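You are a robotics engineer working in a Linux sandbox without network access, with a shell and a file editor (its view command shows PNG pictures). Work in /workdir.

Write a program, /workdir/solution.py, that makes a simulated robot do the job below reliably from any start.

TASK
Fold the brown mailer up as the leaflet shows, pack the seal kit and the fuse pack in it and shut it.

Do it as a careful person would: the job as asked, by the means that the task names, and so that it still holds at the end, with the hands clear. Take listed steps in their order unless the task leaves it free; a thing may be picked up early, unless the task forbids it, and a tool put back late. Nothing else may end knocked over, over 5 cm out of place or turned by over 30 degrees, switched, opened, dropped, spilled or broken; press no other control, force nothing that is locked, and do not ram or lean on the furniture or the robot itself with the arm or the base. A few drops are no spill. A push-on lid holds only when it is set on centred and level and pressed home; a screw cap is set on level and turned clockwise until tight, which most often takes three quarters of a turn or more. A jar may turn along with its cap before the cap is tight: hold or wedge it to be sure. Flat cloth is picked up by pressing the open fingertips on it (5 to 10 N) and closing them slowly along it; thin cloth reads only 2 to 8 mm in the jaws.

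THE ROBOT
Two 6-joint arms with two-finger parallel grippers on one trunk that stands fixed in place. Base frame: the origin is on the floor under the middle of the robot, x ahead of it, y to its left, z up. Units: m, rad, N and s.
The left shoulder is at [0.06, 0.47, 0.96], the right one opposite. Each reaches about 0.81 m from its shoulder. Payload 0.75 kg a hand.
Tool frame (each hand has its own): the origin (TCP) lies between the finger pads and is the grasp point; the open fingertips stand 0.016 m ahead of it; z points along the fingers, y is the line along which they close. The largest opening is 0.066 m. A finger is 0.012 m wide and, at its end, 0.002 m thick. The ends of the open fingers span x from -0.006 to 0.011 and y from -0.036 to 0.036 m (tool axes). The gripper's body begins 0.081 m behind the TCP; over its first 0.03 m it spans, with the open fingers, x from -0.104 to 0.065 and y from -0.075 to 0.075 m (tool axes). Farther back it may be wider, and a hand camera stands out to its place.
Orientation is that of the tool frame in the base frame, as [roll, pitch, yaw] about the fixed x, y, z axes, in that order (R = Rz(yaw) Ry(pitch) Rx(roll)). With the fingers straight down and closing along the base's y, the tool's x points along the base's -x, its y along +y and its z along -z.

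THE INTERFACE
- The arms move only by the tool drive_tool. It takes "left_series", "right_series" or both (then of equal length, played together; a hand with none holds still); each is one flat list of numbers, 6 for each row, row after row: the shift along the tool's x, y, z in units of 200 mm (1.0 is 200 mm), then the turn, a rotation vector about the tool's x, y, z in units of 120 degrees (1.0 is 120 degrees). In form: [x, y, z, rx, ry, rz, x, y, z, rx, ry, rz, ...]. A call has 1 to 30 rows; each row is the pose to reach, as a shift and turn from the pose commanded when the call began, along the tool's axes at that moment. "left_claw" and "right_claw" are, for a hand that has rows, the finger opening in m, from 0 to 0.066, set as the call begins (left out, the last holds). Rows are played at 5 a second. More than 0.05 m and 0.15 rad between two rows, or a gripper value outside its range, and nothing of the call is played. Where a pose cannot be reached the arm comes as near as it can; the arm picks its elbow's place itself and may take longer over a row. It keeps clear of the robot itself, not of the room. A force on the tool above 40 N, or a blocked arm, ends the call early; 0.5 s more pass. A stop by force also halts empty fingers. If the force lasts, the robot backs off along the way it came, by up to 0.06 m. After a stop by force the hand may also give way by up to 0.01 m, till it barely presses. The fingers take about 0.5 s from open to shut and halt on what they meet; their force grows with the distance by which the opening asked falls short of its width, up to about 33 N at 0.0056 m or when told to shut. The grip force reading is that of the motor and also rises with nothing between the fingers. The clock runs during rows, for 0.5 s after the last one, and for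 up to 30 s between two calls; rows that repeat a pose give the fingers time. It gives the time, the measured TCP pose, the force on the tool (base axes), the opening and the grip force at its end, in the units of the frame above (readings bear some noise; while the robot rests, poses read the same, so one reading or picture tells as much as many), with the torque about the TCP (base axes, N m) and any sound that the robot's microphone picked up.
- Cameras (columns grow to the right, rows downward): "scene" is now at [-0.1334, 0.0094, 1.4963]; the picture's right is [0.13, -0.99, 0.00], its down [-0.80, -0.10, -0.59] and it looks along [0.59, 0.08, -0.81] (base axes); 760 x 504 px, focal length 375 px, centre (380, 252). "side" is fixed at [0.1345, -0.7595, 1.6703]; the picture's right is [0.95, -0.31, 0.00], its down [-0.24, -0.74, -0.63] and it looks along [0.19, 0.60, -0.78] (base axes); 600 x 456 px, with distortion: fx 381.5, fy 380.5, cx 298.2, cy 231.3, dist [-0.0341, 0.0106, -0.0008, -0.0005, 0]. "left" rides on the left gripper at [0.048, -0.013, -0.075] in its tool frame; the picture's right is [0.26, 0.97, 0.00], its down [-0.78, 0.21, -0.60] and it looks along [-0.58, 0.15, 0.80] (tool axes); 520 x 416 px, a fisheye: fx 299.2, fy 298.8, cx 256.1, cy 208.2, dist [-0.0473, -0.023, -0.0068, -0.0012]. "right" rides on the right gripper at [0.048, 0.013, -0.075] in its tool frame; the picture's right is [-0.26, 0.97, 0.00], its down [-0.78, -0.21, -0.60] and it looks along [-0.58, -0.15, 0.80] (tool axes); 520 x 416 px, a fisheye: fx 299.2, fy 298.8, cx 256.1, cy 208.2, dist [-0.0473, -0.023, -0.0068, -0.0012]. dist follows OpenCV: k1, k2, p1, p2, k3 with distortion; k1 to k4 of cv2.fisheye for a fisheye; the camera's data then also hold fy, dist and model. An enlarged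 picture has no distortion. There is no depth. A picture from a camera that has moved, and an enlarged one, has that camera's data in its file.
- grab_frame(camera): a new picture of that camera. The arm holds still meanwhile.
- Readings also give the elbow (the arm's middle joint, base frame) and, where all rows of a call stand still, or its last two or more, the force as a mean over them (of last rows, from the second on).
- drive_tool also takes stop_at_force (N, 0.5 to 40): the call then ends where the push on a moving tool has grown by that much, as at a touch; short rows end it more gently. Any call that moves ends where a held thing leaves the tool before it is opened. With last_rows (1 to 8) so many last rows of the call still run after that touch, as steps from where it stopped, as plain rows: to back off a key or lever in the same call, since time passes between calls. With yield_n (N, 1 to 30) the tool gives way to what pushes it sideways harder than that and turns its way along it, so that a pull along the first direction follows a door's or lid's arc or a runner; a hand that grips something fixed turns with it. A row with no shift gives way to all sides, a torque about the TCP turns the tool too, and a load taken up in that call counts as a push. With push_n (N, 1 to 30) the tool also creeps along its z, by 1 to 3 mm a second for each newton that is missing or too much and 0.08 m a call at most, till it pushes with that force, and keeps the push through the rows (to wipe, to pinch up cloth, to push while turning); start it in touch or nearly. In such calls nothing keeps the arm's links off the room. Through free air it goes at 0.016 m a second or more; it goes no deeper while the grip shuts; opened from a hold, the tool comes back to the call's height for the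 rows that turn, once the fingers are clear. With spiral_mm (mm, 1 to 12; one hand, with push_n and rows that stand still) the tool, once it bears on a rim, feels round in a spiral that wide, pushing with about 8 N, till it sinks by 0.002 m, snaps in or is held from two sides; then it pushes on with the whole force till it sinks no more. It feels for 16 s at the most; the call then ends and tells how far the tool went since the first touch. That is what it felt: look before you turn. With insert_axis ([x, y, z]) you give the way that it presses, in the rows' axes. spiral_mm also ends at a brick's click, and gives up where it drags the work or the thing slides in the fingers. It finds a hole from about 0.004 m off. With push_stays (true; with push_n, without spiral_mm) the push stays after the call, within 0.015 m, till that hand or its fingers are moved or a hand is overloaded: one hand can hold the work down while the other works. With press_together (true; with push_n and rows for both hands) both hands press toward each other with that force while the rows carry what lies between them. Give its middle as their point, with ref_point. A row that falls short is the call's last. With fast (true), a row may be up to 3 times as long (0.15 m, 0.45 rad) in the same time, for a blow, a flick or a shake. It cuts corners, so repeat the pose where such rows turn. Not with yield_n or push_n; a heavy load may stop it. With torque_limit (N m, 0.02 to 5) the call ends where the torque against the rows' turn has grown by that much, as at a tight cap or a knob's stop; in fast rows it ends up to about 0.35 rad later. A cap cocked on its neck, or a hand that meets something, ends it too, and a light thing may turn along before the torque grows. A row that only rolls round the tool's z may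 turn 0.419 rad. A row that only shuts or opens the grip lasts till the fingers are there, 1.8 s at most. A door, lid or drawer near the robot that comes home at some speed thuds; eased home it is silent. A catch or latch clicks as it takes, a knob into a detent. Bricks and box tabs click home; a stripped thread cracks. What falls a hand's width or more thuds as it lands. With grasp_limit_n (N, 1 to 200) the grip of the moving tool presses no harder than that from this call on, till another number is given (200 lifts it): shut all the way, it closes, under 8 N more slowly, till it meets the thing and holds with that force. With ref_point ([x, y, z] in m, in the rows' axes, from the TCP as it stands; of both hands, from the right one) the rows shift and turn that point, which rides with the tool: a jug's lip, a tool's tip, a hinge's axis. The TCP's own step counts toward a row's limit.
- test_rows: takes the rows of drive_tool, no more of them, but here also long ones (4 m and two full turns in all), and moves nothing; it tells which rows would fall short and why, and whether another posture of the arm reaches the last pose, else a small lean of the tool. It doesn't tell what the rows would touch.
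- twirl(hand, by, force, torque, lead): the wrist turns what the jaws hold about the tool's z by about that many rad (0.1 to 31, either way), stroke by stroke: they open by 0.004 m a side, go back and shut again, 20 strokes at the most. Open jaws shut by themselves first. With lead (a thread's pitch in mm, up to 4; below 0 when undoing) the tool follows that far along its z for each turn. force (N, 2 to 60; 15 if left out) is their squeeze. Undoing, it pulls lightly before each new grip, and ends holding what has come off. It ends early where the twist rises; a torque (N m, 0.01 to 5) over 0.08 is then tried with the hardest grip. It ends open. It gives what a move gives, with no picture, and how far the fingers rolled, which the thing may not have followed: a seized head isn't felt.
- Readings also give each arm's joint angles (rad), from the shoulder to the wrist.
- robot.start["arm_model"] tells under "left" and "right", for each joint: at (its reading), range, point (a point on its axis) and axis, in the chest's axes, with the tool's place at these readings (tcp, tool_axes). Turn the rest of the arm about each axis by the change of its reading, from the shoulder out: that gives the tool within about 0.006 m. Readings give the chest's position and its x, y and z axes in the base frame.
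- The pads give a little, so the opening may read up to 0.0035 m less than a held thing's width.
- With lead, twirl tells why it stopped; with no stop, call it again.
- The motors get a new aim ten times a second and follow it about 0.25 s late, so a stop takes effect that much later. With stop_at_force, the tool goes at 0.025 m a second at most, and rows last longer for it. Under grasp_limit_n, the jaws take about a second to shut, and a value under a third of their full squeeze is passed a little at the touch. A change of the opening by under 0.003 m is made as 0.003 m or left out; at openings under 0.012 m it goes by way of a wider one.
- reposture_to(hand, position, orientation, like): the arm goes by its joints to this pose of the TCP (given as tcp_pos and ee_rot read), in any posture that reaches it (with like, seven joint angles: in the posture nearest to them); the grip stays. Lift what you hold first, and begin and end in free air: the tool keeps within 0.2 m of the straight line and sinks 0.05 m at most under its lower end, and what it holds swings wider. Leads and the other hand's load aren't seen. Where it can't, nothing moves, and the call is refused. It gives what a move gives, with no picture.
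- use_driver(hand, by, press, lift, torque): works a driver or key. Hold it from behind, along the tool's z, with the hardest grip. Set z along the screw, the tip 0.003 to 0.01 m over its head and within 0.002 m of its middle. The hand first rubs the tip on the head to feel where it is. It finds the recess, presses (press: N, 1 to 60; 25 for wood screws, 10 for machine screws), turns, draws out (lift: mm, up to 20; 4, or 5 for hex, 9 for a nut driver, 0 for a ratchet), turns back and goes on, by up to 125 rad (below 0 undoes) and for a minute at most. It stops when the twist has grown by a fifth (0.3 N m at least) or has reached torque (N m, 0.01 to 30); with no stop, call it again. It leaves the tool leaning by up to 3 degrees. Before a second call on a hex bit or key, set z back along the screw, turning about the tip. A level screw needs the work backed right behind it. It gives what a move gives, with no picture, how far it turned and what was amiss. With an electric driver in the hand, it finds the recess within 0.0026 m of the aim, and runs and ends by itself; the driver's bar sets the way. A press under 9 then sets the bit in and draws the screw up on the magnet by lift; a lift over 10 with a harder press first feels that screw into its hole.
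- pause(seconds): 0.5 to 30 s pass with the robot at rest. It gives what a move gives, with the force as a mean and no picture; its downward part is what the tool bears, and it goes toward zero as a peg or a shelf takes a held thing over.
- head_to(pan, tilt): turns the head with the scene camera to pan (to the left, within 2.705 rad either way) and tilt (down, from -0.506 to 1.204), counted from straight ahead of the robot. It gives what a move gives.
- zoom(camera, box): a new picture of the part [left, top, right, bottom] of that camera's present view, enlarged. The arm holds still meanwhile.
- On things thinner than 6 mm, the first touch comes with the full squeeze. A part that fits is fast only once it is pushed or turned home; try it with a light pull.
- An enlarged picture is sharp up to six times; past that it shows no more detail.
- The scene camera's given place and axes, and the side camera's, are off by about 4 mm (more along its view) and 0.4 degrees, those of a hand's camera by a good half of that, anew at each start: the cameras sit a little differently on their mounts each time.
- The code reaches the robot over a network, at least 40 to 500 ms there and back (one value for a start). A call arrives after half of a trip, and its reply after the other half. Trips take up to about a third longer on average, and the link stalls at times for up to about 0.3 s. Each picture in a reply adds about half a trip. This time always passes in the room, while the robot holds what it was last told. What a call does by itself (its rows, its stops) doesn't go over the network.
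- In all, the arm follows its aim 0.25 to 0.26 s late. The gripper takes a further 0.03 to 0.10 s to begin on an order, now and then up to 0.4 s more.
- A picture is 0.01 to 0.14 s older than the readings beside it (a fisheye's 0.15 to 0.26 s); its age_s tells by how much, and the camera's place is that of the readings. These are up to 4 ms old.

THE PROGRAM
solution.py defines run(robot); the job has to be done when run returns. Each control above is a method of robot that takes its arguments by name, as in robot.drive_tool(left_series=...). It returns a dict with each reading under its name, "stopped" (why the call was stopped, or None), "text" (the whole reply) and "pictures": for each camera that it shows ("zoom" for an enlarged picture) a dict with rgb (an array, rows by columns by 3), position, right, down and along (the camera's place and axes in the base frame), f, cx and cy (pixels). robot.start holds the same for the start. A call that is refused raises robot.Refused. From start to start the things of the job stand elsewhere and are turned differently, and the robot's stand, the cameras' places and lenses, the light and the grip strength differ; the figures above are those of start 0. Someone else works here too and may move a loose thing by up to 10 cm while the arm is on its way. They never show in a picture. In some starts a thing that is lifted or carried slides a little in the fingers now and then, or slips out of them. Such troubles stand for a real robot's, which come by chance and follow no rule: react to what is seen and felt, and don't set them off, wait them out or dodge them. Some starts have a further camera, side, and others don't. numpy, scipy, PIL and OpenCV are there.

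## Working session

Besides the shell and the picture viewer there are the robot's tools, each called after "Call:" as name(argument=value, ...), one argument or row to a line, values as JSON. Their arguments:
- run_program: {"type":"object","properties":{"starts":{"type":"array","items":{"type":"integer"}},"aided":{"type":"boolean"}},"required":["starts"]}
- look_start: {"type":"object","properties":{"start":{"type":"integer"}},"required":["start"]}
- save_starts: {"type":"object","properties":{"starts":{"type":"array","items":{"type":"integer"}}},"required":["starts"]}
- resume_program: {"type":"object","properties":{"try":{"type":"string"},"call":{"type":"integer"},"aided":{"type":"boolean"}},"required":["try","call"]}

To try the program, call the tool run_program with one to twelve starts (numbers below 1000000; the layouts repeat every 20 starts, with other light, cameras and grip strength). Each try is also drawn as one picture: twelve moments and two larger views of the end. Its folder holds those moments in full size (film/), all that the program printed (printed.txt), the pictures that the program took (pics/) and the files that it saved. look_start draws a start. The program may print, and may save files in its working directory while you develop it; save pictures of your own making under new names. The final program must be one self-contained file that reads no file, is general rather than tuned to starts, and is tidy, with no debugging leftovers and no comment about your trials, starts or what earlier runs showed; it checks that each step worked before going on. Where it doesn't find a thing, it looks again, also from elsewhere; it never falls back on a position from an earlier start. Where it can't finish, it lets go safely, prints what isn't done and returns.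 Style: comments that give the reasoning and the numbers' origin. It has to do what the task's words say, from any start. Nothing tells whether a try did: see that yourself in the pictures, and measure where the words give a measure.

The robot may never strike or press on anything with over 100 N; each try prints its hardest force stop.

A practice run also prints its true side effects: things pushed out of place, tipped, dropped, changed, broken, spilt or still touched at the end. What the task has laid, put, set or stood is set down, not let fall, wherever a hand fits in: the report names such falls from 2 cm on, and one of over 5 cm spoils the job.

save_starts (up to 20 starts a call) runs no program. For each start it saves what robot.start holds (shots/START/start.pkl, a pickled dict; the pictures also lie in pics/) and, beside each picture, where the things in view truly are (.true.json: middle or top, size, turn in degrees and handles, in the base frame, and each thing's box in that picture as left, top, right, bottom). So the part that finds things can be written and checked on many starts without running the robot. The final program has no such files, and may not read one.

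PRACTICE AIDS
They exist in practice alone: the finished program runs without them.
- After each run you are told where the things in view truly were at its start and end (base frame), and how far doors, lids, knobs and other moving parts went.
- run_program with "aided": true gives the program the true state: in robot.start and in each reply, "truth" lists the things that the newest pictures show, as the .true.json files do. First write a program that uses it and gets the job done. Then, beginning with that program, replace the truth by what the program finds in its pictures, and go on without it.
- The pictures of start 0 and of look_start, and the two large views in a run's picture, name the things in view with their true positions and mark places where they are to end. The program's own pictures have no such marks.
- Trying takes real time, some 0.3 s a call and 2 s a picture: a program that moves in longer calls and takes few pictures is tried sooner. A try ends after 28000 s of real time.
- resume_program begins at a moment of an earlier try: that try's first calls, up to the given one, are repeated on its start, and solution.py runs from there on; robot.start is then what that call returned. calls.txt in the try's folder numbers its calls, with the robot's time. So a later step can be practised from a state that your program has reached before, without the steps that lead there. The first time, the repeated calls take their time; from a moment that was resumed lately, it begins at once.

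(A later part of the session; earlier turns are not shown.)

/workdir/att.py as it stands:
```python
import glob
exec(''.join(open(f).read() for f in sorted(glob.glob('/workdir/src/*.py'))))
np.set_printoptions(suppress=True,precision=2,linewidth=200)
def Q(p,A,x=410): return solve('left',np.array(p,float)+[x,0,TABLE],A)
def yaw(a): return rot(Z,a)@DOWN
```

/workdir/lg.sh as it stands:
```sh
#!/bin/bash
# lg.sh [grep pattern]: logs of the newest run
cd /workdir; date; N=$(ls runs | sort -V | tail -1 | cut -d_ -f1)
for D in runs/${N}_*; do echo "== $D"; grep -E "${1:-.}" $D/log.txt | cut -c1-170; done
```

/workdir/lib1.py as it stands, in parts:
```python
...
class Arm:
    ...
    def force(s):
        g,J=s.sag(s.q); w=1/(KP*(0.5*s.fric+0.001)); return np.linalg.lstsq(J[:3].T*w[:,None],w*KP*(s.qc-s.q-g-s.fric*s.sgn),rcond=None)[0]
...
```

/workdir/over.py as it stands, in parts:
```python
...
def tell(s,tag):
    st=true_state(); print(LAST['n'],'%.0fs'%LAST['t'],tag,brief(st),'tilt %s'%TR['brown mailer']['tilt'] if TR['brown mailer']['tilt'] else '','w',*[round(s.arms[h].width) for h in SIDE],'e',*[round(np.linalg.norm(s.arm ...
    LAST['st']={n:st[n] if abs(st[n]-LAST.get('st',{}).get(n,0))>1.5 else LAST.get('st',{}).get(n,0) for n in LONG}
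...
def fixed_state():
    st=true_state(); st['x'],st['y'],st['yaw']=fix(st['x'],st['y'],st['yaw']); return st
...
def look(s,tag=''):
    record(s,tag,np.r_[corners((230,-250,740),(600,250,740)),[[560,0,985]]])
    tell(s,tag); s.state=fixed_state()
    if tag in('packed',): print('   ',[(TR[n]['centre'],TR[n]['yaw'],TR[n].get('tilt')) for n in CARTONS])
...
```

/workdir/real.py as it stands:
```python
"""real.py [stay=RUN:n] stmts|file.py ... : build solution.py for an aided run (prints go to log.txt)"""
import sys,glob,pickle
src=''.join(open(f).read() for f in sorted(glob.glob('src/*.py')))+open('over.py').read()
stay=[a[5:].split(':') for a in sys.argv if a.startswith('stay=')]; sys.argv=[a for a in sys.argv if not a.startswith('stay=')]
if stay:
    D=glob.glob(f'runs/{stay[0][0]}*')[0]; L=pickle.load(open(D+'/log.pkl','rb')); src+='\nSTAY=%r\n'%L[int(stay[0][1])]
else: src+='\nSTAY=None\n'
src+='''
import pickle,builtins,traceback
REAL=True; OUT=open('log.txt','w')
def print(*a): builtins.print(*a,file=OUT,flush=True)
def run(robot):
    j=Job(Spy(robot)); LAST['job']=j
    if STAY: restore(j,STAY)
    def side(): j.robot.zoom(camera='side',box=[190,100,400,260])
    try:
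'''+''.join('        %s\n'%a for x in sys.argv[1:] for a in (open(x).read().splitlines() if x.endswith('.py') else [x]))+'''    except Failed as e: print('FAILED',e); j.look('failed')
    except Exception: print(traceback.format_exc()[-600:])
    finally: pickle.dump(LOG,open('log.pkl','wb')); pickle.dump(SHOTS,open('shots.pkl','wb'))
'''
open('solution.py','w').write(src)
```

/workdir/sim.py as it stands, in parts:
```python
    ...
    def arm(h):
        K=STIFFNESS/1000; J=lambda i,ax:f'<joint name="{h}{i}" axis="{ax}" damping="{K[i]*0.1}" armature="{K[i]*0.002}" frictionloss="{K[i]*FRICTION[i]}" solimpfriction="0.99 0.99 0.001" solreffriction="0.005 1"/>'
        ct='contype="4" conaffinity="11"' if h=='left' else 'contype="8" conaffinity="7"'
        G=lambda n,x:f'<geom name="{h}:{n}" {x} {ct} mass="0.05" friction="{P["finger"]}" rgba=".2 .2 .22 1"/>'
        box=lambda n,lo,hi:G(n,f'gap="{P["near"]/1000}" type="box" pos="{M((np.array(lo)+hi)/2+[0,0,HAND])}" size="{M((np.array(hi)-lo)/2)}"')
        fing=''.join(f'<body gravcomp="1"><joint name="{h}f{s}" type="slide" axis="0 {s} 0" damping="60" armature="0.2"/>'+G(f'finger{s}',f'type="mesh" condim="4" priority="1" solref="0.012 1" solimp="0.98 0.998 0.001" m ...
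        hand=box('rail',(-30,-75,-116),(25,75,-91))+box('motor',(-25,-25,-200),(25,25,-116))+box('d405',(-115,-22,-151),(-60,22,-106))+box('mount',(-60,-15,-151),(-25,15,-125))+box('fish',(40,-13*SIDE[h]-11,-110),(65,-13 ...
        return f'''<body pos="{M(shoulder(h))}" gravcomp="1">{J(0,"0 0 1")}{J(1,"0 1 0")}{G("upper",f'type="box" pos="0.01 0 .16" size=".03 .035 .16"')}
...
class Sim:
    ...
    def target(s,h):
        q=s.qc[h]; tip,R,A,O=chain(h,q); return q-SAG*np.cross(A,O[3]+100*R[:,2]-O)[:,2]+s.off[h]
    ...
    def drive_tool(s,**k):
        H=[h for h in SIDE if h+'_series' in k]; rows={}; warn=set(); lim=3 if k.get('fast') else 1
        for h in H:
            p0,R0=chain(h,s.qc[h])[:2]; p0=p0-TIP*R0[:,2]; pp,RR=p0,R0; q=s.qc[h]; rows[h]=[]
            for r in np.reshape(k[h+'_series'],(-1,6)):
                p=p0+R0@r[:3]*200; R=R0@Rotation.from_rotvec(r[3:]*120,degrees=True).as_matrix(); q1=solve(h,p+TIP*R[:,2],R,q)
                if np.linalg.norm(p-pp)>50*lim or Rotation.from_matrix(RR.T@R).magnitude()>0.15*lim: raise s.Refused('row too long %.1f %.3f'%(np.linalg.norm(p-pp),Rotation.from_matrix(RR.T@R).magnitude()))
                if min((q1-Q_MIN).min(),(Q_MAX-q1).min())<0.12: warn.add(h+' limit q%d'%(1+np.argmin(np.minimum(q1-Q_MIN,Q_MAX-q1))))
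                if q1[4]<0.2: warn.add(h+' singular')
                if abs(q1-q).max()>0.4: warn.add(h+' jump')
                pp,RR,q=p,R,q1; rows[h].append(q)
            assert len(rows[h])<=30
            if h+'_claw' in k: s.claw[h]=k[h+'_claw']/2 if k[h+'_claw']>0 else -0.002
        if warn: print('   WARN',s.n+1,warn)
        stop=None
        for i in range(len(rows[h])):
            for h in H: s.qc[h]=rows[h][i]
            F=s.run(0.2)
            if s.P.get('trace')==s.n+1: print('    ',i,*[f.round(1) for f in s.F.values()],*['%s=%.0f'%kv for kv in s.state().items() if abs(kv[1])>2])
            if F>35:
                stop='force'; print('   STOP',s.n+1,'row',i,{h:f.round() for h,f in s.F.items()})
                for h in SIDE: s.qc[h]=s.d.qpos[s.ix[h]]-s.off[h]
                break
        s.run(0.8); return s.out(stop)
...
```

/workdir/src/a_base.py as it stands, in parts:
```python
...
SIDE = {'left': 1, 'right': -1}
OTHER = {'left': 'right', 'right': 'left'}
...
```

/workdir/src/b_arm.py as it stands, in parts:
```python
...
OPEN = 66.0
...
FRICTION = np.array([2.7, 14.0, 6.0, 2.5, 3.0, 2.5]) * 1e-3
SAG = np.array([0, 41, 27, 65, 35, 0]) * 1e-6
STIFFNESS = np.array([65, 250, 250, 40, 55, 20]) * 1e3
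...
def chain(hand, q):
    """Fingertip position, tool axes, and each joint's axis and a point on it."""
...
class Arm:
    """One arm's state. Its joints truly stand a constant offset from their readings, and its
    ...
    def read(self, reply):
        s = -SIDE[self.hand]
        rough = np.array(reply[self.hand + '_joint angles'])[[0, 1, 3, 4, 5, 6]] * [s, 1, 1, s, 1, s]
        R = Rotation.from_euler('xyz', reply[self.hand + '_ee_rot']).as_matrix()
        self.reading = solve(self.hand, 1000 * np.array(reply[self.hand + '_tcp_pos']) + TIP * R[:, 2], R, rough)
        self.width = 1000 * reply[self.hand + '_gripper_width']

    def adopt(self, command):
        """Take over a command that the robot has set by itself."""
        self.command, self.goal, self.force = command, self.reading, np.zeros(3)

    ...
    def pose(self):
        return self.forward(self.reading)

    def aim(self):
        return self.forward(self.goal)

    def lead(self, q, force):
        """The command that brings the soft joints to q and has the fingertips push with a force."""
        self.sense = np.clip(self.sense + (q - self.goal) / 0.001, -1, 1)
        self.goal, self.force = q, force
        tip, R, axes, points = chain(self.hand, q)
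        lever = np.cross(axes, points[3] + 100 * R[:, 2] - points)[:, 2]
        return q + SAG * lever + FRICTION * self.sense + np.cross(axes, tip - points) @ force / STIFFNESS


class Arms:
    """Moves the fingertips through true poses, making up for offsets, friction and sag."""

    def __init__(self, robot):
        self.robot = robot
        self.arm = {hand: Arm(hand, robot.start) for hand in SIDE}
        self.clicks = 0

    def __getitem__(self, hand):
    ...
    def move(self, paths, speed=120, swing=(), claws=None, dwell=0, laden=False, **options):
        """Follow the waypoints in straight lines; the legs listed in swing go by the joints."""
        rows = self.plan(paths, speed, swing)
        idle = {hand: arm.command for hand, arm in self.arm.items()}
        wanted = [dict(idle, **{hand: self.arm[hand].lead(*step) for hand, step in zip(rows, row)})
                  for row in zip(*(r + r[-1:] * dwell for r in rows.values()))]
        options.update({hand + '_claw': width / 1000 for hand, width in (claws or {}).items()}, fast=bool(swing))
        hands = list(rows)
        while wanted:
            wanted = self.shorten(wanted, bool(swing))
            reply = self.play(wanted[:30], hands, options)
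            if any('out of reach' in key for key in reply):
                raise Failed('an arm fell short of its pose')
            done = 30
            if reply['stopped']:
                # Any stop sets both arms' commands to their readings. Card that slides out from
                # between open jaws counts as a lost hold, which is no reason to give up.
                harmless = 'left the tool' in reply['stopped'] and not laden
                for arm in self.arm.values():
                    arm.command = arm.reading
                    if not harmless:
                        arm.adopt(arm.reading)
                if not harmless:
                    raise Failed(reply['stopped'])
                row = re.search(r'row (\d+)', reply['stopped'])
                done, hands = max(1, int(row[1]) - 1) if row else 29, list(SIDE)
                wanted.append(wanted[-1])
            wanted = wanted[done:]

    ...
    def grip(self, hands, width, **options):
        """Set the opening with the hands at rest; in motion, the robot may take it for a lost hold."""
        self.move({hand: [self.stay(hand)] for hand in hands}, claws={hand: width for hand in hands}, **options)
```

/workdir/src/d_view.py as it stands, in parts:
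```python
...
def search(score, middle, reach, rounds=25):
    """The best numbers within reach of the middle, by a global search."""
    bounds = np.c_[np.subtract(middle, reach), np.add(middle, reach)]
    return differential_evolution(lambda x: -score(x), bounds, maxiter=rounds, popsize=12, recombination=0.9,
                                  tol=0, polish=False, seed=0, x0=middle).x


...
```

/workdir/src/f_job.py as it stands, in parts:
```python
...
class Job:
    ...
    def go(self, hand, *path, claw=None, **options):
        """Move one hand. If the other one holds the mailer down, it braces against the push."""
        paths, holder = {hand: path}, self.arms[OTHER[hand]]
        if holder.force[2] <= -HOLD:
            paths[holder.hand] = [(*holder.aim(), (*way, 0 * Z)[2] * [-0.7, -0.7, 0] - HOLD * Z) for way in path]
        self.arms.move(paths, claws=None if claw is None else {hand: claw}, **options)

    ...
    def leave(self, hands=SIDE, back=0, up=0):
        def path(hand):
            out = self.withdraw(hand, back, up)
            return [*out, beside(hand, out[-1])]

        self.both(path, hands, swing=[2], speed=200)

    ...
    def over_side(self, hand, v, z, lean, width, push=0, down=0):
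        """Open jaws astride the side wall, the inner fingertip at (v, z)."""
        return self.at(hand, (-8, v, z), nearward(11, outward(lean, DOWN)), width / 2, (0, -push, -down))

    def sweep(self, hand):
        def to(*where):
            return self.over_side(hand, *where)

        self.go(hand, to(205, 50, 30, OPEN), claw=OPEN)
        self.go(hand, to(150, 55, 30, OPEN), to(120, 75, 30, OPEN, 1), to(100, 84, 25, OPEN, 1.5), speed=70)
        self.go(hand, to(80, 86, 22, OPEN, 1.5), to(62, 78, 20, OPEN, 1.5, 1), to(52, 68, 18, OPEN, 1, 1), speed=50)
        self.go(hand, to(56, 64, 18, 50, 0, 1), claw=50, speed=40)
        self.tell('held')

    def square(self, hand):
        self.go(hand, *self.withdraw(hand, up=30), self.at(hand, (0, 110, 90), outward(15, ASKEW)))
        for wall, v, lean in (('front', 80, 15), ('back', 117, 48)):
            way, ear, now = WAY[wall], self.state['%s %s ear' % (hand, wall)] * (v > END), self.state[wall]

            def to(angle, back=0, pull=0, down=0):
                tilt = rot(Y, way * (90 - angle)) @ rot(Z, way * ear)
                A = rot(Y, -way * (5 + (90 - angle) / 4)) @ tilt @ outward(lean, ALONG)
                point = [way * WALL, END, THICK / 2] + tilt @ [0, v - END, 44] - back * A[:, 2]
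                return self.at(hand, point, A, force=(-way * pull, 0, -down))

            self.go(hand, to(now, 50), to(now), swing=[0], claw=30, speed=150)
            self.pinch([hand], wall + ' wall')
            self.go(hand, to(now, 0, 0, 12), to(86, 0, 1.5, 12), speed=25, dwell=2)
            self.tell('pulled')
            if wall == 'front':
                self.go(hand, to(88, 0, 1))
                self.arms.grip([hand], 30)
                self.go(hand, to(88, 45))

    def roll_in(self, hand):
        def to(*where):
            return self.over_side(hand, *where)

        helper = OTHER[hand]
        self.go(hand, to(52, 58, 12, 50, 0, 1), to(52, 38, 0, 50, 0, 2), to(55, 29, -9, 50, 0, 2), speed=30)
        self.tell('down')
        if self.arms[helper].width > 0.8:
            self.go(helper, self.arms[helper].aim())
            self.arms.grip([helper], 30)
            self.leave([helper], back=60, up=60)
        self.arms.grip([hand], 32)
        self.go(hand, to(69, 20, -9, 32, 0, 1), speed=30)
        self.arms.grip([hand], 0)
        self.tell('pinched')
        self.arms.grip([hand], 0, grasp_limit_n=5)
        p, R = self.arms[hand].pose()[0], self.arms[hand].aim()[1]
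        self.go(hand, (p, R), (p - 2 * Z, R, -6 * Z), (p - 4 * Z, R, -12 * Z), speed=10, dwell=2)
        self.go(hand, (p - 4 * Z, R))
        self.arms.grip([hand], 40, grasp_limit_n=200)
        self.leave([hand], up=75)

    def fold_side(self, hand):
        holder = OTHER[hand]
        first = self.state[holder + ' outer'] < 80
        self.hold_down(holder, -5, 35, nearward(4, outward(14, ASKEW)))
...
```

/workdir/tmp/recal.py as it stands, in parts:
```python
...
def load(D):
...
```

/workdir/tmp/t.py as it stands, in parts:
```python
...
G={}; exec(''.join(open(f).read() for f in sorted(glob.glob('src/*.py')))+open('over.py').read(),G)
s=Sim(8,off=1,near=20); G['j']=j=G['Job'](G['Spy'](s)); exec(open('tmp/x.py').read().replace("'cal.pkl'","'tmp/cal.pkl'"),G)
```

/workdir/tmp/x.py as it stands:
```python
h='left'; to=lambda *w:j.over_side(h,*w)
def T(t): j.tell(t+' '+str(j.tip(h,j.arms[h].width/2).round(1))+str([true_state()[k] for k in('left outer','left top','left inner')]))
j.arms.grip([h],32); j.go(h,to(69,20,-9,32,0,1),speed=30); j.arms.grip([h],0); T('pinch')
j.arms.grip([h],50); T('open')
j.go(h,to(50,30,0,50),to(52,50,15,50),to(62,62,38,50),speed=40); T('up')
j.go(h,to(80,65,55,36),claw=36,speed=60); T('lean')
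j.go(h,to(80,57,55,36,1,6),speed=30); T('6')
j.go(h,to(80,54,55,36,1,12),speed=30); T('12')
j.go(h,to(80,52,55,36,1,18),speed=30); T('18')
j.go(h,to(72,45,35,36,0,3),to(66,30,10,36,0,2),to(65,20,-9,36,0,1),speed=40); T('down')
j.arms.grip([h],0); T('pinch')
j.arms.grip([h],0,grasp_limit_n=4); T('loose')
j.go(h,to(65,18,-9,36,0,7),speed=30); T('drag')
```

Call:
resume_program(
  try="056_start8",
  call=176,
  aided=true,
)

```text
start 8: the program ran to its end; ended at 434 s after 17 calls; force stops 0; side effects: spares mailer left side is still touched; spares mailer left inner is still touched; picture: runs/062_start8/film.png
truly, at the start (base frame, m): brown mailer middle [0.254, -0.029, 0.741], turned -66.0 degrees; seal kit middle [0.517, 0.317, 0.749], turned 60.0 degrees; brown mailer inside top [0.257, -0.027, 0.743], turned -66.0 degrees; fuse pack middle [0.529, -0.331, 0.749], turned 45.0 degrees; brown mailer left back ear middle [0.287, 0.118, 0.741], turned to 0.0 degrees (shut 90.0, open 0.0); brown mailer left lid wing middle [0.374, 0.145, 0.741], turned to 0.0 degrees (shut 90.0, open 0.0); brown mailer back wall middle [0.337, 0.008, 0.741], turned to -0.0 degrees (shut 90.0, open 0.0); brown mailer lid middle [0.418, 0.043, 0.741], turned to -0.0 degrees (shut 90.0, open 0.0); brown mailer right wall top middle [0.32, -0.18, 0.741], turned to 0.0 degrees (shut 90.0, open 0.0); brown mailer right outer wall middle [0.306, -0.148, 0.741], turned to -0.0 degrees (shut 90.0, open 0.0); brown mailer left outer wall middle [0.201, 0.09, 0.741], turned to -0.0 degrees (shut 90.0, open 0.0); brown mailer right inner wall middle [0.333, -0.211, 0.741], turned to 0.0 degrees (shut 90.0, open 0.0); brown mailer left wall top middle [0.187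, 0.122, 0.741], turned to 0.0 degrees (shut 90.0, open 0.0); brown mailer right back ear middle [0.384, -0.104, 0.741], turned to 0.0 degrees (shut 90.0, open 0.0); brown mailer right front ear middle [0.221, -0.176, 0.741], turned to -0.0 degrees (shut 90.0, open 0.0); brown mailer tuck flap middle [0.496, 0.077, 0.741], turned to -0.0 degrees (shut 90.0, open 0.0)
truly, at the end (base frame, m): brown mailer middle [0.424, -0.015, 0.741], turned -89.0 degrees; seal kit middle [0.421, 0.399, 0.749], turned 91.0 degrees; brown mailer inside top [0.428, -0.015, 0.743], turned -89.0 degrees; fuse pack middle [0.424, -0.393, 0.749], turned 90.0 degrees; brown mailer left front ear middle [0.39, 0.079, 0.772], turned to 89.8 degrees (shut 90.0, open 0.0); brown mailer left inner wall middle [0.423, 0.076, 0.776], turned to 113.1 degrees (shut 90.0, open 0.0); brown mailer left outer wall middle [0.423, 0.083, 0.773], turned to 90.3 degrees (shut 90.0, open 0.0); brown mailer left wall top middle [0.423, 0.079, 0.806], turned to 66.8 degrees (shut 90.0, open 0.0); brown mailer front wall middle [0.365, -0.016, 0.773], turned to 88.5 degrees (shut 90.0, open 0.0); brown mailer back wall middle [0.484, -0.015, 0.773], turned to 88.8 degrees (shut 90.0, open 0.0); brown mailer left lid wing middle [0.505, 0.096, 0.858], turned to 0.0 degrees (shut 90.0, open 0.0); brown mailer lid middle [0.506, -0.014, 0.858], turned to -20.5 degrees (shut 90.0, open 0.0); brown mailer right inner wall middle [0.427, -0.215, 0.742], turned to 0.0 degrees (shut 90.0, open 0.0); brown mailer right front ear middle [0.362, -0.137, 0.772], turned to -8.7 degrees (shut 90.0, open 0.0); brown mailer tuck flap middle [0.538, -0.014, 0.937], turned to -0.0 degrees (shut 90.0, open 0.0); brown mailer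 right outer wall middle [0.426, -0.145, 0.742], turned to 0.3 degrees (shut 90.0, open 0.0)
truly, parts that move: brown mailer left back ear turns from 90 (shut) to 0 (open) degrees: 0 at the start, 0 to 97.2 on the way, 89.8 at the end; brown mailer left lid wing turns from 90 (shut) to 0 (open) degrees: 0 at the start, 0 to 0 on the way, 0 at the end; brown mailer back wall turns from 90 (shut) to 0 (open) degrees: -0 at the start, -0 to 89.2 on the way, 88.8 at the end; brown mailer lid turns from 90 (shut) to 0 (open) degrees: -0 at the start, -20.6 to -0 on the way, -20.5 at the end; brown mailer right wall top turns from 90 (shut) to 0 (open) degrees: 0 at the start, 0 to 0 on the way, -0 at the end; brown mailer right outer wall turns from 90 (shut) to 0 (open) degrees: -0 at the start, -0 to 0.3 on the way, 0.3 at the end; brown mailer left outer wall turns from 90 (shut) to 0 (open) degrees: -0 at the start, -0 to 90.4 on the way, 90.3 at the end; brown mailer right inner wall turns from 90 (shut) to 0 (open) degrees: 0 at the start, 0 to 0 on the way, 0 at the end
```

```bash
cd /workdir; ./lg.sh
```

```text
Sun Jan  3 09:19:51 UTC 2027
== runs/062_start8
181 413s pinch [-7.2 80.8 20.7][90.4, 68.4, 111.6] 419 -10 1.2 | front=89 back=86 lid=-21 lfe=90 lbe=90 lo=90 lt=68 li=112 rfe=-9 rbe=-9  w 10 30 e 2 2
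182 415s open [-6.1 60.  17.9][88.3, 62.6, 95.4] 419 -10 0.9 | lo=88 lt=63 li=95  w 50 30 e 2 2
183 418s up [-7.3 63.4 62.4][73.8, 46.6, 71.5] 420 -7 -0.5 | lfe=88 lbe=87 lo=74 lt=47 li=72  w 50 30 e 2 2
STOP 184 stopped in row 4 (left hand): the held thing left the tool; the commanded pose is now the 
185 421s lean [-6.2 80.2 65.8][74.1, 41.7, 77.2] 417 -10 -1.5 | lt=42 li=77  w 36 30 e 2 6
186 422s 6 [-5.6 77.5 64.8][75.5, 42.1, 77.0] 418 -11 -1.5 | lbe=91 lo=76  w 37 30 e 8 6
187 424s 12 [-5.6 74.6 63.7][78.6, 40.3, 79.9] 418 -11 -1.5 | lbe=96 lo=79 li=80  w 38 30 e 10 6
188 425s 18 [-5.6 73.4 62.5][80.4, 37.6, 84.7] 418 -11 -1.5 | back=88 lo=80 lt=38 li=85  w 38 30 e 12 6
STOP 189 stopped in row 3 (left hand): the held thing left the tool; the commanded pose is now the 
190 430s down [-7.3 63.1 27.7][88.1, 60.7, 95.1] 417 -10 -1.5 | lbe=89 lo=88 lt=61 li=95  w 35 30 e 8 6
191 431s pinch [-6.8 75.6 30.5][90.4, 66.2, 113.7] 424 -15 0.5 | lfe=90 lo=90 lt=66 li=114  w 9 30 e 9 6
192 432s loose [-6.5 75.5 29.5][90.4, 66.2, 113.7] 424 -15 0.5 |   w 10 30 e 8 6
193 434s drag [-6.7 75.2 24.8][90.3, 66.8, 113.1] 424 -15 0.5 |   w 11 30 e 5 6
```

```bash
cd /workdir; python - <<'E'
import sys,pickle
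from att import *
L=pickle.load(open('runs/062_start8/log.pkl','rb'))
for h in SIDE:
  for n in sorted(L)[4:]:
    _,A,S,J,F,T=pickle.loads(L[n]); a=Arm.__new__(Arm); a.__dict__.update(A[h]); q=a.reading; tip,R,axes,points=chain(h,q); lever=np.cross(axes, points[3] + 100 * R[:, 2] - points)[:, 2]
    print(h,n,(q*1000).round(),(a.command*1000).round(),(SAG*lever*1000).round())
E
```

```text
left 182 [ -925.   828.  1259.   273.  1115. -1107.] [ -662.   573.  1838. -1248.   468.   470.] [ -0. -21.  -7.   1.   0.  -0.]
left 183 [ -663.   575.  1841. -1234.   460.   468.] [ -541.   639.  1927. -1790.   760.  1098.] [ -0. -19.  -7.  -2.   0.  -0.]
left 184 [ -543.   643.  1926. -1791.   754.  1098.] [ -541.   639.  1927. -1790.   760.  1098.] [ -0. -18.  -6.  -2.   2.  -0.]
left 185 [ -544.   642.  1928. -1797.   752.  1101.] [ -547.   673.  1917. -1800.   750.  1125.] [ -0. -18.  -6.  -2.   2.   0.]
left 186 [ -545.   654.  1919. -1809.   761.  1118.] [ -547.   694.  1921. -1796.   736.  1134.] [ -0. -18.  -6.  -2.   2.  -0.]
left 187 [ -550.   661.  1913. -1818.   759.  1123.] [ -547.   711.  1926. -1790.   720.  1141.] [ -0. -18.  -6.  -2.   2.  -0.]
left 188 [ -554.   663.  1909. -1815.   752.  1120.] [ -933.   827.  1234.   275.  1133. -1102.] [ -0. -18.  -6.  -2.   2.   0.]
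left 189 [ -645.   588.  1866. -1452.   489.   687.] [ -933.   827.  1234.   275.  1133. -1102.] [ -0. -19.  -7.  -2.   1.   0.]
left 190 [ -931.   814.  1252.   271.  1124. -1103.] [ -933.   827.  1234.   275.  1133. -1102.] [ -0. -21.  -7.   1.   0.   0.]
left 191 [ -929.   816.  1246.   270.  1130. -1096.] [ -933.   827.  1234.   275.  1133. -1102.] [ -0. -21.  -7.   1.   0.   0.]
left 192 [ -929.   819.  1243.   271.  1132. -1098.] [ -933.   843.  1242.   269.  1121. -1104.] [ -0. -21.  -7.   1.   0.  -0.]
right 182 [  -16.    97.  2215.   979.  1043. -2170.] [  -17.    68.  2218.   981.  1041. -2162.] [  0. -13.  -6.   3.   1.  -0.]
right 183 [  -16.    97.  2215.   979.  1043. -2170.] [  -17.    68.  2218.   981.  1041. -2162.] [  0. -13.  -6.   3.   1.  -0.]
right 184 [  -15.    96.  2215.   977.  1041. -2168.] [  -17.    68.  2218.   981.  1041. -2162.] [  0. -13.  -6.   3.   1.   0.]
right 185 [  -16.    81.  2215.   981.  1041. -2167.] [  -17.    68.  2218.   981.  1041. -2162.] [  0. -13.  -6.   3.   1.  -0.]
right 186 [  -16.    81.  2215.   981.  1041. -2167.] [  -17.    68.  2218.   981.  1041. -2162.] [  0. -13.  -6.   3.   1.  -0.]
right 187 [  -16.    81.  2215.   981.  1041. -2167.] [  -17.    68.  2218.   981.  1041. -2162.] [  0. -13.  -6.   3.   1.  -0.]
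right 188 [  -16.    81.  2215.   981.  1041. -2167.] [  -17.    68.  2218.   981.  1041. -2162.] [  0. -13.  -6.   3.   1.  -0.]
right 189 [  -15.    81.  2215.   979.  1041. -2165.] [  -17.    68.  2218.   981.  1041. -2162.] [  0. -13.  -6.   3.   1.  -0.]
right 190 [  -16.    81.  2215.   979.  1043. -2165.] [  -17.    68.  2218.   981.  1041. -2162.] [  0. -13.  -6.   3.   1.   0.]
right 191 [  -16.    81.  2215.   979.  1043. -2165.] [  -17.    68.  2218.   981.  1041. -2162.] [  0. -13.  -6.   3.   1.   0.]
right 192 [  -16.    81.  2215.   979.  1043. -2165.] [  -17.    68.  2218.   981.  1041. -2162.] [  0. -13.  -6.   3.   1.   0.]
```

```bash
cd /workdir; python - <<'E'
s=open('src/b_arm.py').read()
old=s[s.index('    def lead(self'):s.index('class Arms')]
new='''    def holding(self, q, force=np.zeros(3)):
        """The command that holds the soft joints at q and has the fingertips push with a force."""
        tip, R, axes, points = chain(self.hand, q)
        lever = np.cross(axes, points[3] + 100 * R[:, 2] - points)[:, 2]
        return q + SAG * lever + np.cross(axes, tip - points) @ force / STIFFNESS

    def lead(self, q, force):
        """That command, and so much more as to overcome the friction on the way there."""
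        self.sense = np.clip(self.sense + (q - self.goal) / 0.001, -1, 1)
        self.goal, self.force = q, force
        return self.holding(q, force) + FRICTION * self.sense


'''
s=s.replace(old,new)
s=s.replace('''                    arm.command = arm.reading
                    if not harmless:
                        arm.adopt(arm.reading)''','''                    arm.command = arm.holding(arm.reading)
                    if not harmless:
                        arm.adopt(arm.command)''').replace("Any stop sets both arms' commands to their readings.","Any stop makes both arms hold where they are.")
open('src/b_arm.py','w').write(s)
s=open('tmp/x.py').read().replace("j.arms.grip([h],50); T('open')","j.state=fixed_state(); j.arms.grip([h],50); T('open')"); open('tmp/x.py','w').write(s)
s=open('sim.py').read().replace("for h in SIDE: s.qc[h]=s.d.qpos[s.ix[h]]-s.off[h]","for h in SIDE: s.qc[h]=s.d.qpos[s.ix[h]]-s.off[h]; s.qc[h]=2*s.qc[h]+s.off[h]-s.target(h)"); open('sim.py','w').write(s)
E
python real.py stay=056_start8:176 tmp/x.py
```

```text
(no output)
```

Call:
resume_program(
  try="056_start8",
  call=176,
  aided=true,
)

```text
start 8: the program ran to its end; ended at 432 s after 16 calls; force stops 0; side effects: spares mailer is still touched; spares mailer left side is still touched; spares mailer left inner is still touched; picture: runs/063_start8/film.png
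truly, at the start (base frame, m): brown mailer middle [0.254, -0.029, 0.741], turned -66.0 degrees; seal kit middle [0.517, 0.317, 0.749], turned 60.0 degrees; brown mailer inside top [0.257, -0.027, 0.743], turned -66.0 degrees; fuse pack middle [0.529, -0.331, 0.749], turned 45.0 degrees; brown mailer left back ear middle [0.287, 0.118, 0.741], turned to 0.0 degrees (shut 90.0, open 0.0); brown mailer left lid wing middle [0.374, 0.145, 0.741], turned to 0.0 degrees (shut 90.0, open 0.0); brown mailer back wall middle [0.337, 0.008, 0.741], turned to -0.0 degrees (shut 90.0, open 0.0); brown mailer lid middle [0.418, 0.043, 0.741], turned to -0.0 degrees (shut 90.0, open 0.0); brown mailer right wall top middle [0.32, -0.18, 0.741], turned to 0.0 degrees (shut 90.0, open 0.0); brown mailer right outer wall middle [0.306, -0.148, 0.741], turned to -0.0 degrees (shut 90.0, open 0.0); brown mailer left outer wall middle [0.201, 0.09, 0.741], turned to -0.0 degrees (shut 90.0, open 0.0); brown mailer right inner wall middle [0.333, -0.211, 0.741], turned to 0.0 degrees (shut 90.0, open 0.0); brown mailer left wall top middle [0.187, 0.122, 0.741], turned to 0.0 degrees (shut 90.0, open 0.0); brown mailer right back ear middle [0.384, -0.104, 0.741], turned to 0.0 degrees (shut 90.0, open 0.0); brown mailer right front ear middle [0.221, -0.176, 0.741], turned to -0.0 degrees (shut 90.0, open 0.0); brown mailer tuck flap middle [0.496, 0.077, 0.741], turned to -0.0 degrees (shut 90.0, open 0.0)
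truly, at the end (base frame, m): brown mailer middle [0.416, -0.014, 0.747], turned -89.0 degrees; seal kit middle [0.421, 0.399, 0.749], turned 91.0 degrees; brown mailer inside top [0.42, -0.014, 0.749], turned -89.0 degrees; fuse pack middle [0.424, -0.393, 0.749], turned 90.0 degrees; brown mailer left outer wall middle [0.411, 0.084, 0.781], turned to 90.4 degrees (shut 90.0, open 0.0); brown mailer left inner wall middle [0.411, 0.069, 0.789], turned to 133.0 degrees (shut 90.0, open 0.0); brown mailer left front ear middle [0.378, 0.08, 0.777], turned to 90.0 degrees (shut 90.0, open 0.0); brown mailer left back ear middle [0.446, 0.081, 0.784], turned to 90.0 degrees (shut 90.0, open 0.0); brown mailer left wall top middle [0.409, 0.081, 0.815], turned to 26.2 degrees (shut 90.0, open 0.0); brown mailer front wall middle [0.354, -0.016, 0.774], turned to 88.9 degrees (shut 90.0, open 0.0); brown mailer back wall middle [0.475, -0.013, 0.783], turned to 85.6 degrees (shut 90.0, open 0.0); brown mailer left lid wing middle [0.493, 0.096, 0.871], turned to 0.0 degrees (shut 90.0, open 0.0); brown mailer lid middle [0.495, -0.014, 0.868], turned to -20.3 degrees (shut 90.0, open 0.0); brown mailer right inner wall middle [0.42, -0.213, 0.748], turned to 0.3 degrees (shut 90.0, open 0.0); brown mailer right front ear middle [0.353, -0.137, 0.771], turned to -8.7 degrees (shut 90.0, open 0.0); brown mailer right outer wall middle [0.419, -0.144, 0.746], turned to 1.9 degrees (shut 90.0, open 0.0)
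truly, parts that move: brown mailer left back ear turns from 90 (shut) to 0 (open) degrees: 0 at the start, 0 to 90 on the way, 90 at the end; brown mailer left lid wing turns from 90 (shut) to 0 (open) degrees: 0 at the start, 0 to 0 on the way, 0 at the end; brown mailer back wall turns from 90 (shut) to 0 (open) degrees: -0 at the start, -0 to 86.7 on the way, 85.6 at the end; brown mailer lid turns from 90 (shut) to 0 (open) degrees: -0 at the start, -20.6 to -0 on the way, -20.3 at the end; brown mailer right wall top turns from 90 (shut) to 0 (open) degrees: 0 at the start, 0 to 0 on the way, 0 at the end; brown mailer right outer wall turns from 90 (shut) to 0 (open) degrees: -0 at the start, -0 to 2.8 on the way, 1.9 at the end; brown mailer left outer wall turns from 90 (shut) to 0 (open) degrees: -0 at the start, -0 to 90.4 on the way, 90.4 at the end; brown mailer right inner wall turns from 90 (shut) to 0 (open) degrees: 0 at the start, 0 to 0.3 on the way, 0.3 at the end
```

```bash
cd /workdir; ./lg.sh
```

```text
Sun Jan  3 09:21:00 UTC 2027
== runs/063_start8
181 412s pinch [-6.9 80.4 21.4][90.4, 67.3, 112.6] 419 -11 0.5 | front=90 back=86 lid=-20 lfe=90 lbe=90 lo=90 lt=67 li=113 rfe=-9 rbe=-9  w 10 30 e 2 2
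182 414s open [-9.  70.  18.5][88.3, 62.1, 95.6] 419 -10 0.9 | lo=88 lt=62 li=96  w 50 30 e 2 2
183 417s up [-9.2 62.5 60.5][79.8, 7.6, 113.5] 406 -12 -8.5 | back=84 lbe=88 lo=80 lt=8 li=114 tilt 31 w 54 30 e 3 2
184 418s lean [-8.7 75.5 70.9][81.6, -0.9, 123.0] 403 6 -15.5 | lo=82 lt=-1 li=123 tilt 52 w 52 30 e 1 2
185 420s 6 [-8.3 77.3 59.5][81.9, -0.5, 123.3] 404 8 -13.5 |  tilt 52 w 52 30 e 4 2
186 421s 12 [-4.8 77.9 56.3][82.2, 0.5, 123.0] 409 10 -8.5 |  tilt 53 w 52 30 e 6 2
187 422s 18 [-4.8 78.  55.2][82.5, 1.6, 122.7] 410 11 -8.5 | lt=2 tilt 54 w 52 30 e 5 2
STOP 188 stopped in row 11 (left hand): the held thing left the tool; the commanded pose is now the
189 427s down [-9.8 67.5 16.3][88.7, 32.2, 120.1] 415 -10 1.2 | lbe=89 lo=89 lt=32 li=120 ro=3 tilt 3 w 35 30 e 4 2
190 429s pinch [-10.2  70.9  16.8][90.4, 25.0, 134.4] 416 -14 1.2 | lo=90 lt=25 li=134 tilt 5 w 26 30 e 4 2
191 430s loose [-10.1  70.8  16.9][90.4, 25.9, 133.5] 416 -14 1.2 |  tilt 5 w 26 30 e 4 2
192 431s drag [-10.3  70.9  11.1][90.4, 26.2, 133.0] 416 -14 1.2 |  tilt 4 w 28 30 e 8 2
```

```bash
cd /workdir; cat > ed.py <<'E'
"""helpers for editing the sources"""
import glob,re
def sub(old,new,count=1):
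    F=[f for f in glob.glob('/workdir/src/*.py') if old in open(f).read()]
    assert len(F)==1,(old,F); s=open(F[0]).read(); assert count!=1 or s.count(old)==1,('many',old); open(F[0],'w').write(s.replace(old,new))
def put(new,name=None):
    """replace a def by name (first def in new), keeping its place"""
    new=new.strip('\n')+'\n'; m=re.search(r'^( *)def (\w+)',new,re.M); ind,name=m[1],name or m[2]
    pat=re.compile(r'^%sdef %s\(.*?\n(?=\n*(?: {0,%d}\S|\Z))'%(ind,name,len(ind)),re.M|re.S)
    F=[f for f in glob.glob('/workdir/src/*.py') if pat.search(open(f).read())]; assert len(F)==1,(name,F)
    s=open(F[0]).read(); assert len(pat.findall(s))==1,name; open(F[0],'w').write(pat.sub(lambda _:new,s))
E
python - <<'E'
from ed import *
sub('''        self.go(hand, to(80, 86, 22, OPEN, 1.5), to(62, 78, 20, OPEN, 1.5, 1), to(52, 68, 18, OPEN, 1, 1), speed=50)
        self.go(hand, to(56, 64, 18, 50, 0, 1), claw=50, speed=40)
''','''        self.go(hand, to(80, 86, 22, OPEN, 1.5), to(62, 79, 22, OPEN, 1.5, 1), to(54, 72, 24, OPEN, 1, 1),
                to(61, 75, 27, OPEN, 0, 2), speed=50)
        self.tell('swept')
        self.arms.grip([hand], 24)
''')
sub("to(86, 0, 1.5, 12)","to(85, 0, 1, 12)")
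put('''
    def roll_in(self, hand):
        def to(*where):
            return self.over_side(hand, *where)

        helper = OTHER[hand]
        self.go(hand, to(79, 64, 25, 24, 0, 6), to(78, 56, 18, 24, 0, 5), to(77, 45, 5, 24, 0, 3), speed=25)
        self.tell('down')
        if self.arms[helper].width > 0.8:
            self.go(helper, self.arms[helper].aim())
            self.arms.grip([helper], 30)
            self.leave([helper], back=60, up=60)
        self.arms.grip([hand], 32)
        self.go(hand, to(69, 32, -9, 32, 0, 2), to(69, 20, -9, 32, 0, 1), speed=30)
        self.tell('low')
        self.arms.grip([hand], 0)
        self.tell('pinched')
        self.arms.grip([hand], 0, grasp_limit_n=5)
        self.tell('loose')
        p, R = self.arms[hand].pose()[0], self.arms[hand].aim()[1]
        self.go(hand, (p, R), (p - 2 * Z, R, -4 * Z), (p - 3 * Z, R, -8 * Z), speed=10, dwell=2)
        self.go(hand, (p - 4 * Z, R))
        self.arms.grip([hand], 40, grasp_limit_n=200)
        self.leave([hand], up=75)
''')
E
cat > tmp/x.py <<'E'
h='left'; to=lambda *w:j.over_side(h,*w)
j.go(h, to(80, 86, 22, OPEN, 1.5), to(62, 79, 22, OPEN, 1.5, 1), to(54, 72, 24, OPEN, 1, 1),to(61, 75, 27, OPEN, 0, 2), speed=50); j.tell('swept')
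j.arms.grip([h],24); j.tell('held'); j.square('right'); j.roll_in(h); j.look('locked'); j.fold_side('right')
E
python real.py stay=056_start8:160 tmp/x.py
```

```text
(no output)
```

Call:
resume_program(
  try="056_start8",
  call=160,
  aided=true,
)

```text
start 8: the program ran to its end; ended at 508 s after 57 calls; force stops 0; side effects: none; picture: runs/064_start8/film.png
truly, at the start (base frame, m): brown mailer middle [0.254, -0.029, 0.741], turned -66.0 degrees; seal kit middle [0.517, 0.317, 0.749], turned 60.0 degrees; brown mailer inside top [0.257, -0.027, 0.743], turned -66.0 degrees; fuse pack middle [0.529, -0.331, 0.749], turned 45.0 degrees; brown mailer left back ear middle [0.287, 0.118, 0.741], turned to 0.0 degrees (shut 90.0, open 0.0); brown mailer left lid wing middle [0.374, 0.145, 0.741], turned to 0.0 degrees (shut 90.0, open 0.0); brown mailer back wall middle [0.337, 0.008, 0.741], turned to -0.0 degrees (shut 90.0, open 0.0); brown mailer lid middle [0.418, 0.043, 0.741], turned to -0.0 degrees (shut 90.0, open 0.0); brown mailer right wall top middle [0.32, -0.18, 0.741], turned to 0.0 degrees (shut 90.0, open 0.0); brown mailer right outer wall middle [0.306, -0.148, 0.741], turned to -0.0 degrees (shut 90.0, open 0.0); brown mailer left outer wall middle [0.201, 0.09, 0.741], turned to -0.0 degrees (shut 90.0, open 0.0); brown mailer right inner wall middle [0.333, -0.211, 0.741], turned to 0.0 degrees (shut 90.0, open 0.0); brown mailer left wall top middle [0.187, 0.122, 0.741], turned to 0.0 degrees (shut 90.0, open 0.0); brown mailer right back ear middle [0.384, -0.104, 0.741], turned to 0.0 degrees (shut 90.0, open 0.0); brown mailer right front ear middle [0.221, -0.176, 0.741], turned to -0.0 degrees (shut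 90.0, open 0.0); brown mailer tuck flap middle [0.496, 0.077, 0.741], turned to -0.0 degrees (shut 90.0, open 0.0)
truly, at the end (base frame, m): brown mailer middle [0.417, 0.122, 0.741], turned -87.0 degrees; seal kit middle [0.421, 0.399, 0.749], turned 91.0 degrees; brown mailer inside top [0.421, 0.123, 0.743], turned -87.0 degrees; fuse pack middle [0.424, -0.393, 0.749], turned 90.0 degrees; brown mailer left front ear middle [0.371, 0.222, 0.776], turned to 73.3 degrees (shut 90.0, open 0.0); brown mailer left wall top middle [0.408, 0.272, 0.783], turned to 2.4 degrees (shut 90.0, open 0.0); brown mailer left outer wall middle [0.409, 0.245, 0.761], turned to 38.8 degrees (shut 90.0, open 0.0); brown mailer left inner wall middle [0.407, 0.294, 0.81], turned to 10.5 degrees (shut 90.0, open 0.0); brown mailer right front ear middle [0.356, -0.002, 0.771], turned to -8.0 degrees (shut 90.0, open 0.0); brown mailer right outer wall middle [0.424, -0.007, 0.742], turned to 0.3 degrees (shut 90.0, open 0.0); brown mailer right back ear middle [0.497, 0.006, 0.768], turned to -12.0 degrees (shut 90.0, open 0.0); brown mailer right wall top middle [0.426, -0.042, 0.742], turned to 0.1 degrees (shut 90.0, open 0.0); brown mailer left back ear middle [0.456, 0.231, 0.778], turned to 65.1 degrees (shut 90.0, open 0.0); brown mailer front wall middle [0.352, 0.119, 0.772], turned to 79.7 degrees (shut 90.0, open 0.0); brown mailer right lid wing middle [0.538, 0.019, 0.846], turned to -0.4 degrees (shut 90.0, open 0.0); brown mailer right inner wall middle [0.428, -0.076, 0.742], turned to 0.2 degrees (shut 90.0, open 0.0)
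truly, parts that move: brown mailer left back ear turns from 90 (shut) to 0 (open) degrees: 0 at the start, -28.3 to 123.7 on the way, 65.1 at the end; brown mailer left lid wing turns from 90 (shut) to 0 (open) degrees: 0 at the start, 0 to 0 on the way, 0 at the end; brown mailer back wall turns from 90 (shut) to 0 (open) degrees: -0 at the start, -0 to 146.2 on the way, 71.9 at the end; brown mailer lid turns from 90 (shut) to 0 (open) degrees: -0 at the start, -44.3 to -0 on the way, -21.1 at the end; brown mailer right wall top turns from 90 (shut) to 0 (open) degrees: 0 at the start, -0.8 to 0.6 on the way, 0.1 at the end; brown mailer right outer wall turns from 90 (shut) to 0 (open) degrees: -0 at the start, -5.4 to 2.5 on the way, 0.3 at the end; brown mailer left outer wall turns from 90 (shut) to 0 (open) degrees: -0 at the start, -0 to 91.6 on the way, 38.8 at the end; brown mailer right inner wall turns from 90 (shut) to 0 (open) degrees: 0 at the start, -0.5 to 0.7 on the way, 0.2 at the end
```

```bash
cd /workdir; ./lg.sh
```

```text
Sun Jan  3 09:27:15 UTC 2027
== runs/064_start8
163 379s swept 415 -1 0.0 | front=72 back=69 lid=-21 lfe=86 lbe=85 lo=80 lt=5 li=13 rfe=-9 rbe=-9  w 66 0 e 50 4
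164 380s held 415 -1 0.0 | lfe=81 lbe=80 lo=69  w 24 0 e 51 4
168 390s pulled 412 -2 -0.3 | front=90 lfe=88  w 24 2 e 51 2
174 400s pulled 416 -3 1.7 | back=91 lbe=88 lo=65 rbe=-8 ro=2 tilt 2 w 24 2 e 51 2
175 402s down 415 -4 2.0 | lo=76 tilt 2 w 24 2 e 45 2
180 413s low 416 -13 3.6 | front=88 back=84 lo=88  w 31 30 e 44 2
181 414s pinched 416 -13 3.6 | lo=77 lt=14 li=26  w 0 30 e 43 2
182 416s loose 416 -13 3.6 |   w 0 30 e 43 2
187 427s locked 415 -15 4.4 | back=81 lfe=84 lbe=78 lo=46 lt=3 li=11 ro=0  w 40 30 e 60 2
192 446s ear 410 2 5.9 | front=83 back=77 lfe=74 lbe=66 lo=33 rbe=-17 ro=-5 tilt 9 w 0 0 e 46 49
195 456s ear 429 64 9.0 | back=73 lo=36 rfe=-6 rbe=-12 ro=0 tilt 1 w 0 0 e 46 11
198 461s ears 429 64 9.0 | rfe=-8  w 0 0 e 47 1
200 466s   z 0.1 429 64 9.0 |   w 0 66 e 47 4
201 468s   met [-14.4 -29.8   0.3] 420 93 7.0 | front=80 lo=38  w 0 66 e 40 34
204 478s pried 417 122 3.2 |   w 0 66 e 45 2
209 491s free 417 122 3.2 |   w 0 40 e 45 2
212 498s swept 417 123 3.5 |   w 0 65 e 64 16
213 500s held 417 122 3.2 |   w 0 24 e 55 3
FAILED the jaws missed the front wall
217 508s failed 417 122 3.2 |   w 0 24 e 43 10
```

```bash
cd /workdir; python - <<'E'
s=open('real.py').read()
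s=s.replace("src+='\\nSTAY=%r\\n'%L[int(stay[0][1])]","""n=int(stay[0][1]); z=pickle.loads(L[n]); y=pickle.loads(L[n-1])
    for h in z[1]: z[1][h].update({k:y[1][h][k] for k in('command','goal','force','sense')})
    src+='\\nSTAY=%r\\n'%pickle.dumps(z)""")
open('real.py','w').write(s)
E
python real.py stay=056_start8:160 tmp/x.py
```

```text
(no output)
```

Call:
resume_program(
  try="056_start8",
  call=160,
  aided=true,
)

```text
start 8: the program ran to its end; ended at 528 s after 68 calls; force stops 0; side effects: none; picture: runs/065_start8/film.png
truly, at the start (base frame, m): brown mailer middle [0.254, -0.029, 0.741], turned -66.0 degrees; seal kit middle [0.517, 0.317, 0.749], turned 60.0 degrees; brown mailer inside top [0.257, -0.027, 0.743], turned -66.0 degrees; fuse pack middle [0.529, -0.331, 0.749], turned 45.0 degrees; brown mailer left back ear middle [0.287, 0.118, 0.741], turned to 0.0 degrees (shut 90.0, open 0.0); brown mailer left lid wing middle [0.374, 0.145, 0.741], turned to 0.0 degrees (shut 90.0, open 0.0); brown mailer back wall middle [0.337, 0.008, 0.741], turned to -0.0 degrees (shut 90.0, open 0.0); brown mailer lid middle [0.418, 0.043, 0.741], turned to -0.0 degrees (shut 90.0, open 0.0); brown mailer right wall top middle [0.32, -0.18, 0.741], turned to 0.0 degrees (shut 90.0, open 0.0); brown mailer right outer wall middle [0.306, -0.148, 0.741], turned to -0.0 degrees (shut 90.0, open 0.0); brown mailer left outer wall middle [0.201, 0.09, 0.741], turned to -0.0 degrees (shut 90.0, open 0.0); brown mailer right inner wall middle [0.333, -0.211, 0.741], turned to 0.0 degrees (shut 90.0, open 0.0); brown mailer left wall top middle [0.187, 0.122, 0.741], turned to 0.0 degrees (shut 90.0, open 0.0); brown mailer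 right back ear middle [0.384, -0.104, 0.741], turned to 0.0 degrees (shut 90.0, open 0.0); brown mailer right front ear middle [0.221, -0.176, 0.741], turned to -0.0 degrees (shut 90.0, open 0.0); brown mailer tuck flap middle [0.496, 0.077, 0.741], turned to -0.0 degrees (shut 90.0, open 0.0)
truly, at the end (base frame, m): brown mailer middle [0.334, -0.172, 0.798], turned -88.0 degrees; seal kit middle [0.421, 0.399, 0.749], turned 91.0 degrees; brown mailer inside top [0.336, -0.172, 0.794], turned -88.0 degrees; fuse pack middle [0.424, -0.393, 0.749], turned 90.0 degrees; brown mailer right front ear middle [0.357, -0.267, 0.838], turned to 89.2 degrees (shut 90.0, open 0.0); brown mailer right wall top middle [0.39, -0.307, 0.812], turned to 38.2 degrees (shut 90.0, open 0.0); brown mailer right inner wall middle [0.404, -0.279, 0.817], turned to 64.8 degrees (shut 90.0, open 0.0); brown mailer right outer wall middle [0.362, -0.289, 0.805], turned to 52.1 degrees (shut 90.0, open 0.0); brown mailer right back ear middle [0.375, -0.266, 0.774], turned to 88.8 degrees (shut 90.0, open 0.0); brown mailer front wall middle [0.348, -0.172, 0.863], turned to 89.5 degrees (shut 90.0, open 0.0); brown mailer right lid wing middle [0.472, -0.278, 0.752], turned to -0.1 degrees (shut 90.0, open 0.0); brown mailer back wall middle [0.38, -0.171, 0.749], turned to 89.6 degrees (shut 90.0, open 0.0); brown mailer lid middle [0.467, -0.167, 0.752], turned to -20.6 degrees (shut 90.0, open 0.0); brown mailer left front ear middle [0.35, -0.077, 0.838], turned to 89.5 degrees (shut 90.0, open 0.0); brown mailer left inner wall middle [0.362, -0.08, 0.807], turned to 98.9 degrees (shut 90.0, open 0.0); brown mailer left wall top middle [0.391, -0.075, 0.815], turned to 80.4 degrees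 (shut 90.0, open 0.0)
truly, parts that move: brown mailer left back ear turns from 90 (shut) to 0 (open) degrees: 0 at the start, 0 to 102.4 on the way, 89.5 at the end; brown mailer left lid wing turns from 90 (shut) to 0 (open) degrees: 0 at the start, 0 to 0 on the way, 0 at the end; brown mailer back wall turns from 90 (shut) to 0 (open) degrees: -0 at the start, -0 to 90 on the way, 89.6 at the end; brown mailer lid turns from 90 (shut) to 0 (open) degrees: -0 at the start, -20.6 to -0 on the way, -20.6 at the end; brown mailer right wall top turns from 90 (shut) to 0 (open) degrees: 0 at the start, -0.6 to 68.1 on the way, 38.2 at the end; brown mailer right outer wall turns from 90 (shut) to 0 (open) degrees: -0 at the start, -0 to 90.4 on the way, 52.1 at the end; brown mailer left outer wall turns from 90 (shut) to 0 (open) degrees: -0 at the start, -0 to 92.6 on the way, 89.6 at the end; brown mailer right inner wall turns from 90 (shut) to 0 (open) degrees: 0 at the start, 0 to 111.9 on the way, 64.8 at the end
```

```bash
cd /workdir; ./lg.sh
```

```text
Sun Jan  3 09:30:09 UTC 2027
== runs/065_start8
163 378s swept 415 -1 0.0 | front=71 back=68 lid=-21 lfe=102 lbe=102 lo=93 lt=48 li=27 rfe=-9 rbe=-9  w 66 0 e 4 4
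164 380s held 415 -1 0.0 | lfe=91 lbe=92 lo=88 lt=51 li=45  w 26 0 e 5 4
168 389s pulled 414 -1 -0.5 | front=90  w 25 2 e 5 2
174 400s pulled 414 -2 0.3 | lbe=89 li=43  w 25 2 e 6 3
175 402s down 414 -2 0.3 | lt=96 li=50  w 25 2 e 3 3
180 412s low 416 0 0.3 | back=90 lo=89 lt=98 li=60  w 32 30 e 4 1
181 414s pinched 419 -8 0.5 | lt=69 li=111  w 11 30 e 4 1
182 415s loose 419 -8 0.5 |   w 11 30 e 4 1
  > 183 heard click, click
187 424s locked 419 -7 1.2 | lt=80 li=99  w 39 30 e 4 1
193 447s ear 419 -7 1.2 | rbe=153  w 0 0 e 3 2
197 461s ear 419 -7 1.2 | rfe=172 rbe=89  w 0 0 e 3 5
200 466s ears 419 -7 1.2 | rfe=101  w 0 0 e 3 2
202 470s   z -0.1 419 -7 1.2 |   w 0 66 e 3 3
203 473s   met [-0.3 -0.6  0. ] 419 -7 1.2 |   w 0 66 e 3 1
205 480s pried 419 -7 1.2 | ri=20  w 0 66 e 3 2
210 493s free 419 -7 1.2 | ro=90 ri=22  w 0 40 e 3 0
213 500s swept 419 -7 1.2 | ro=87 rt=39 ri=48  w 0 66 e 3 3
STOP 214 stopped in row 2 (right hand): the held thing left the tool; the commanded pose is now the
STOP 215 stopped in row 2 (right hand): the held thing left the tool; the commanded pose is now the
216 505s held 419 -7 1.2 | rt=45 ri=67  w 0 24 e 3 2
219 513s down 419 -7 1.2 | rfe=89 rt=66 ri=88  w 0 24 e 2 5
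221 516s low 419 -7 1.2 | ro=89 ri=97  w 0 32 e 2 8
222 518s pinched 421 1 1.5 | ro=90 rt=68 ri=112  w 0 11 e 2 7
223 519s loose 421 1 1.5 |   w 0 12 e 2 7
228 528s locked 334 -172 1.5 | ro=52 rt=38 ri=65 tilt 74 w 0 39 e 2 1
```

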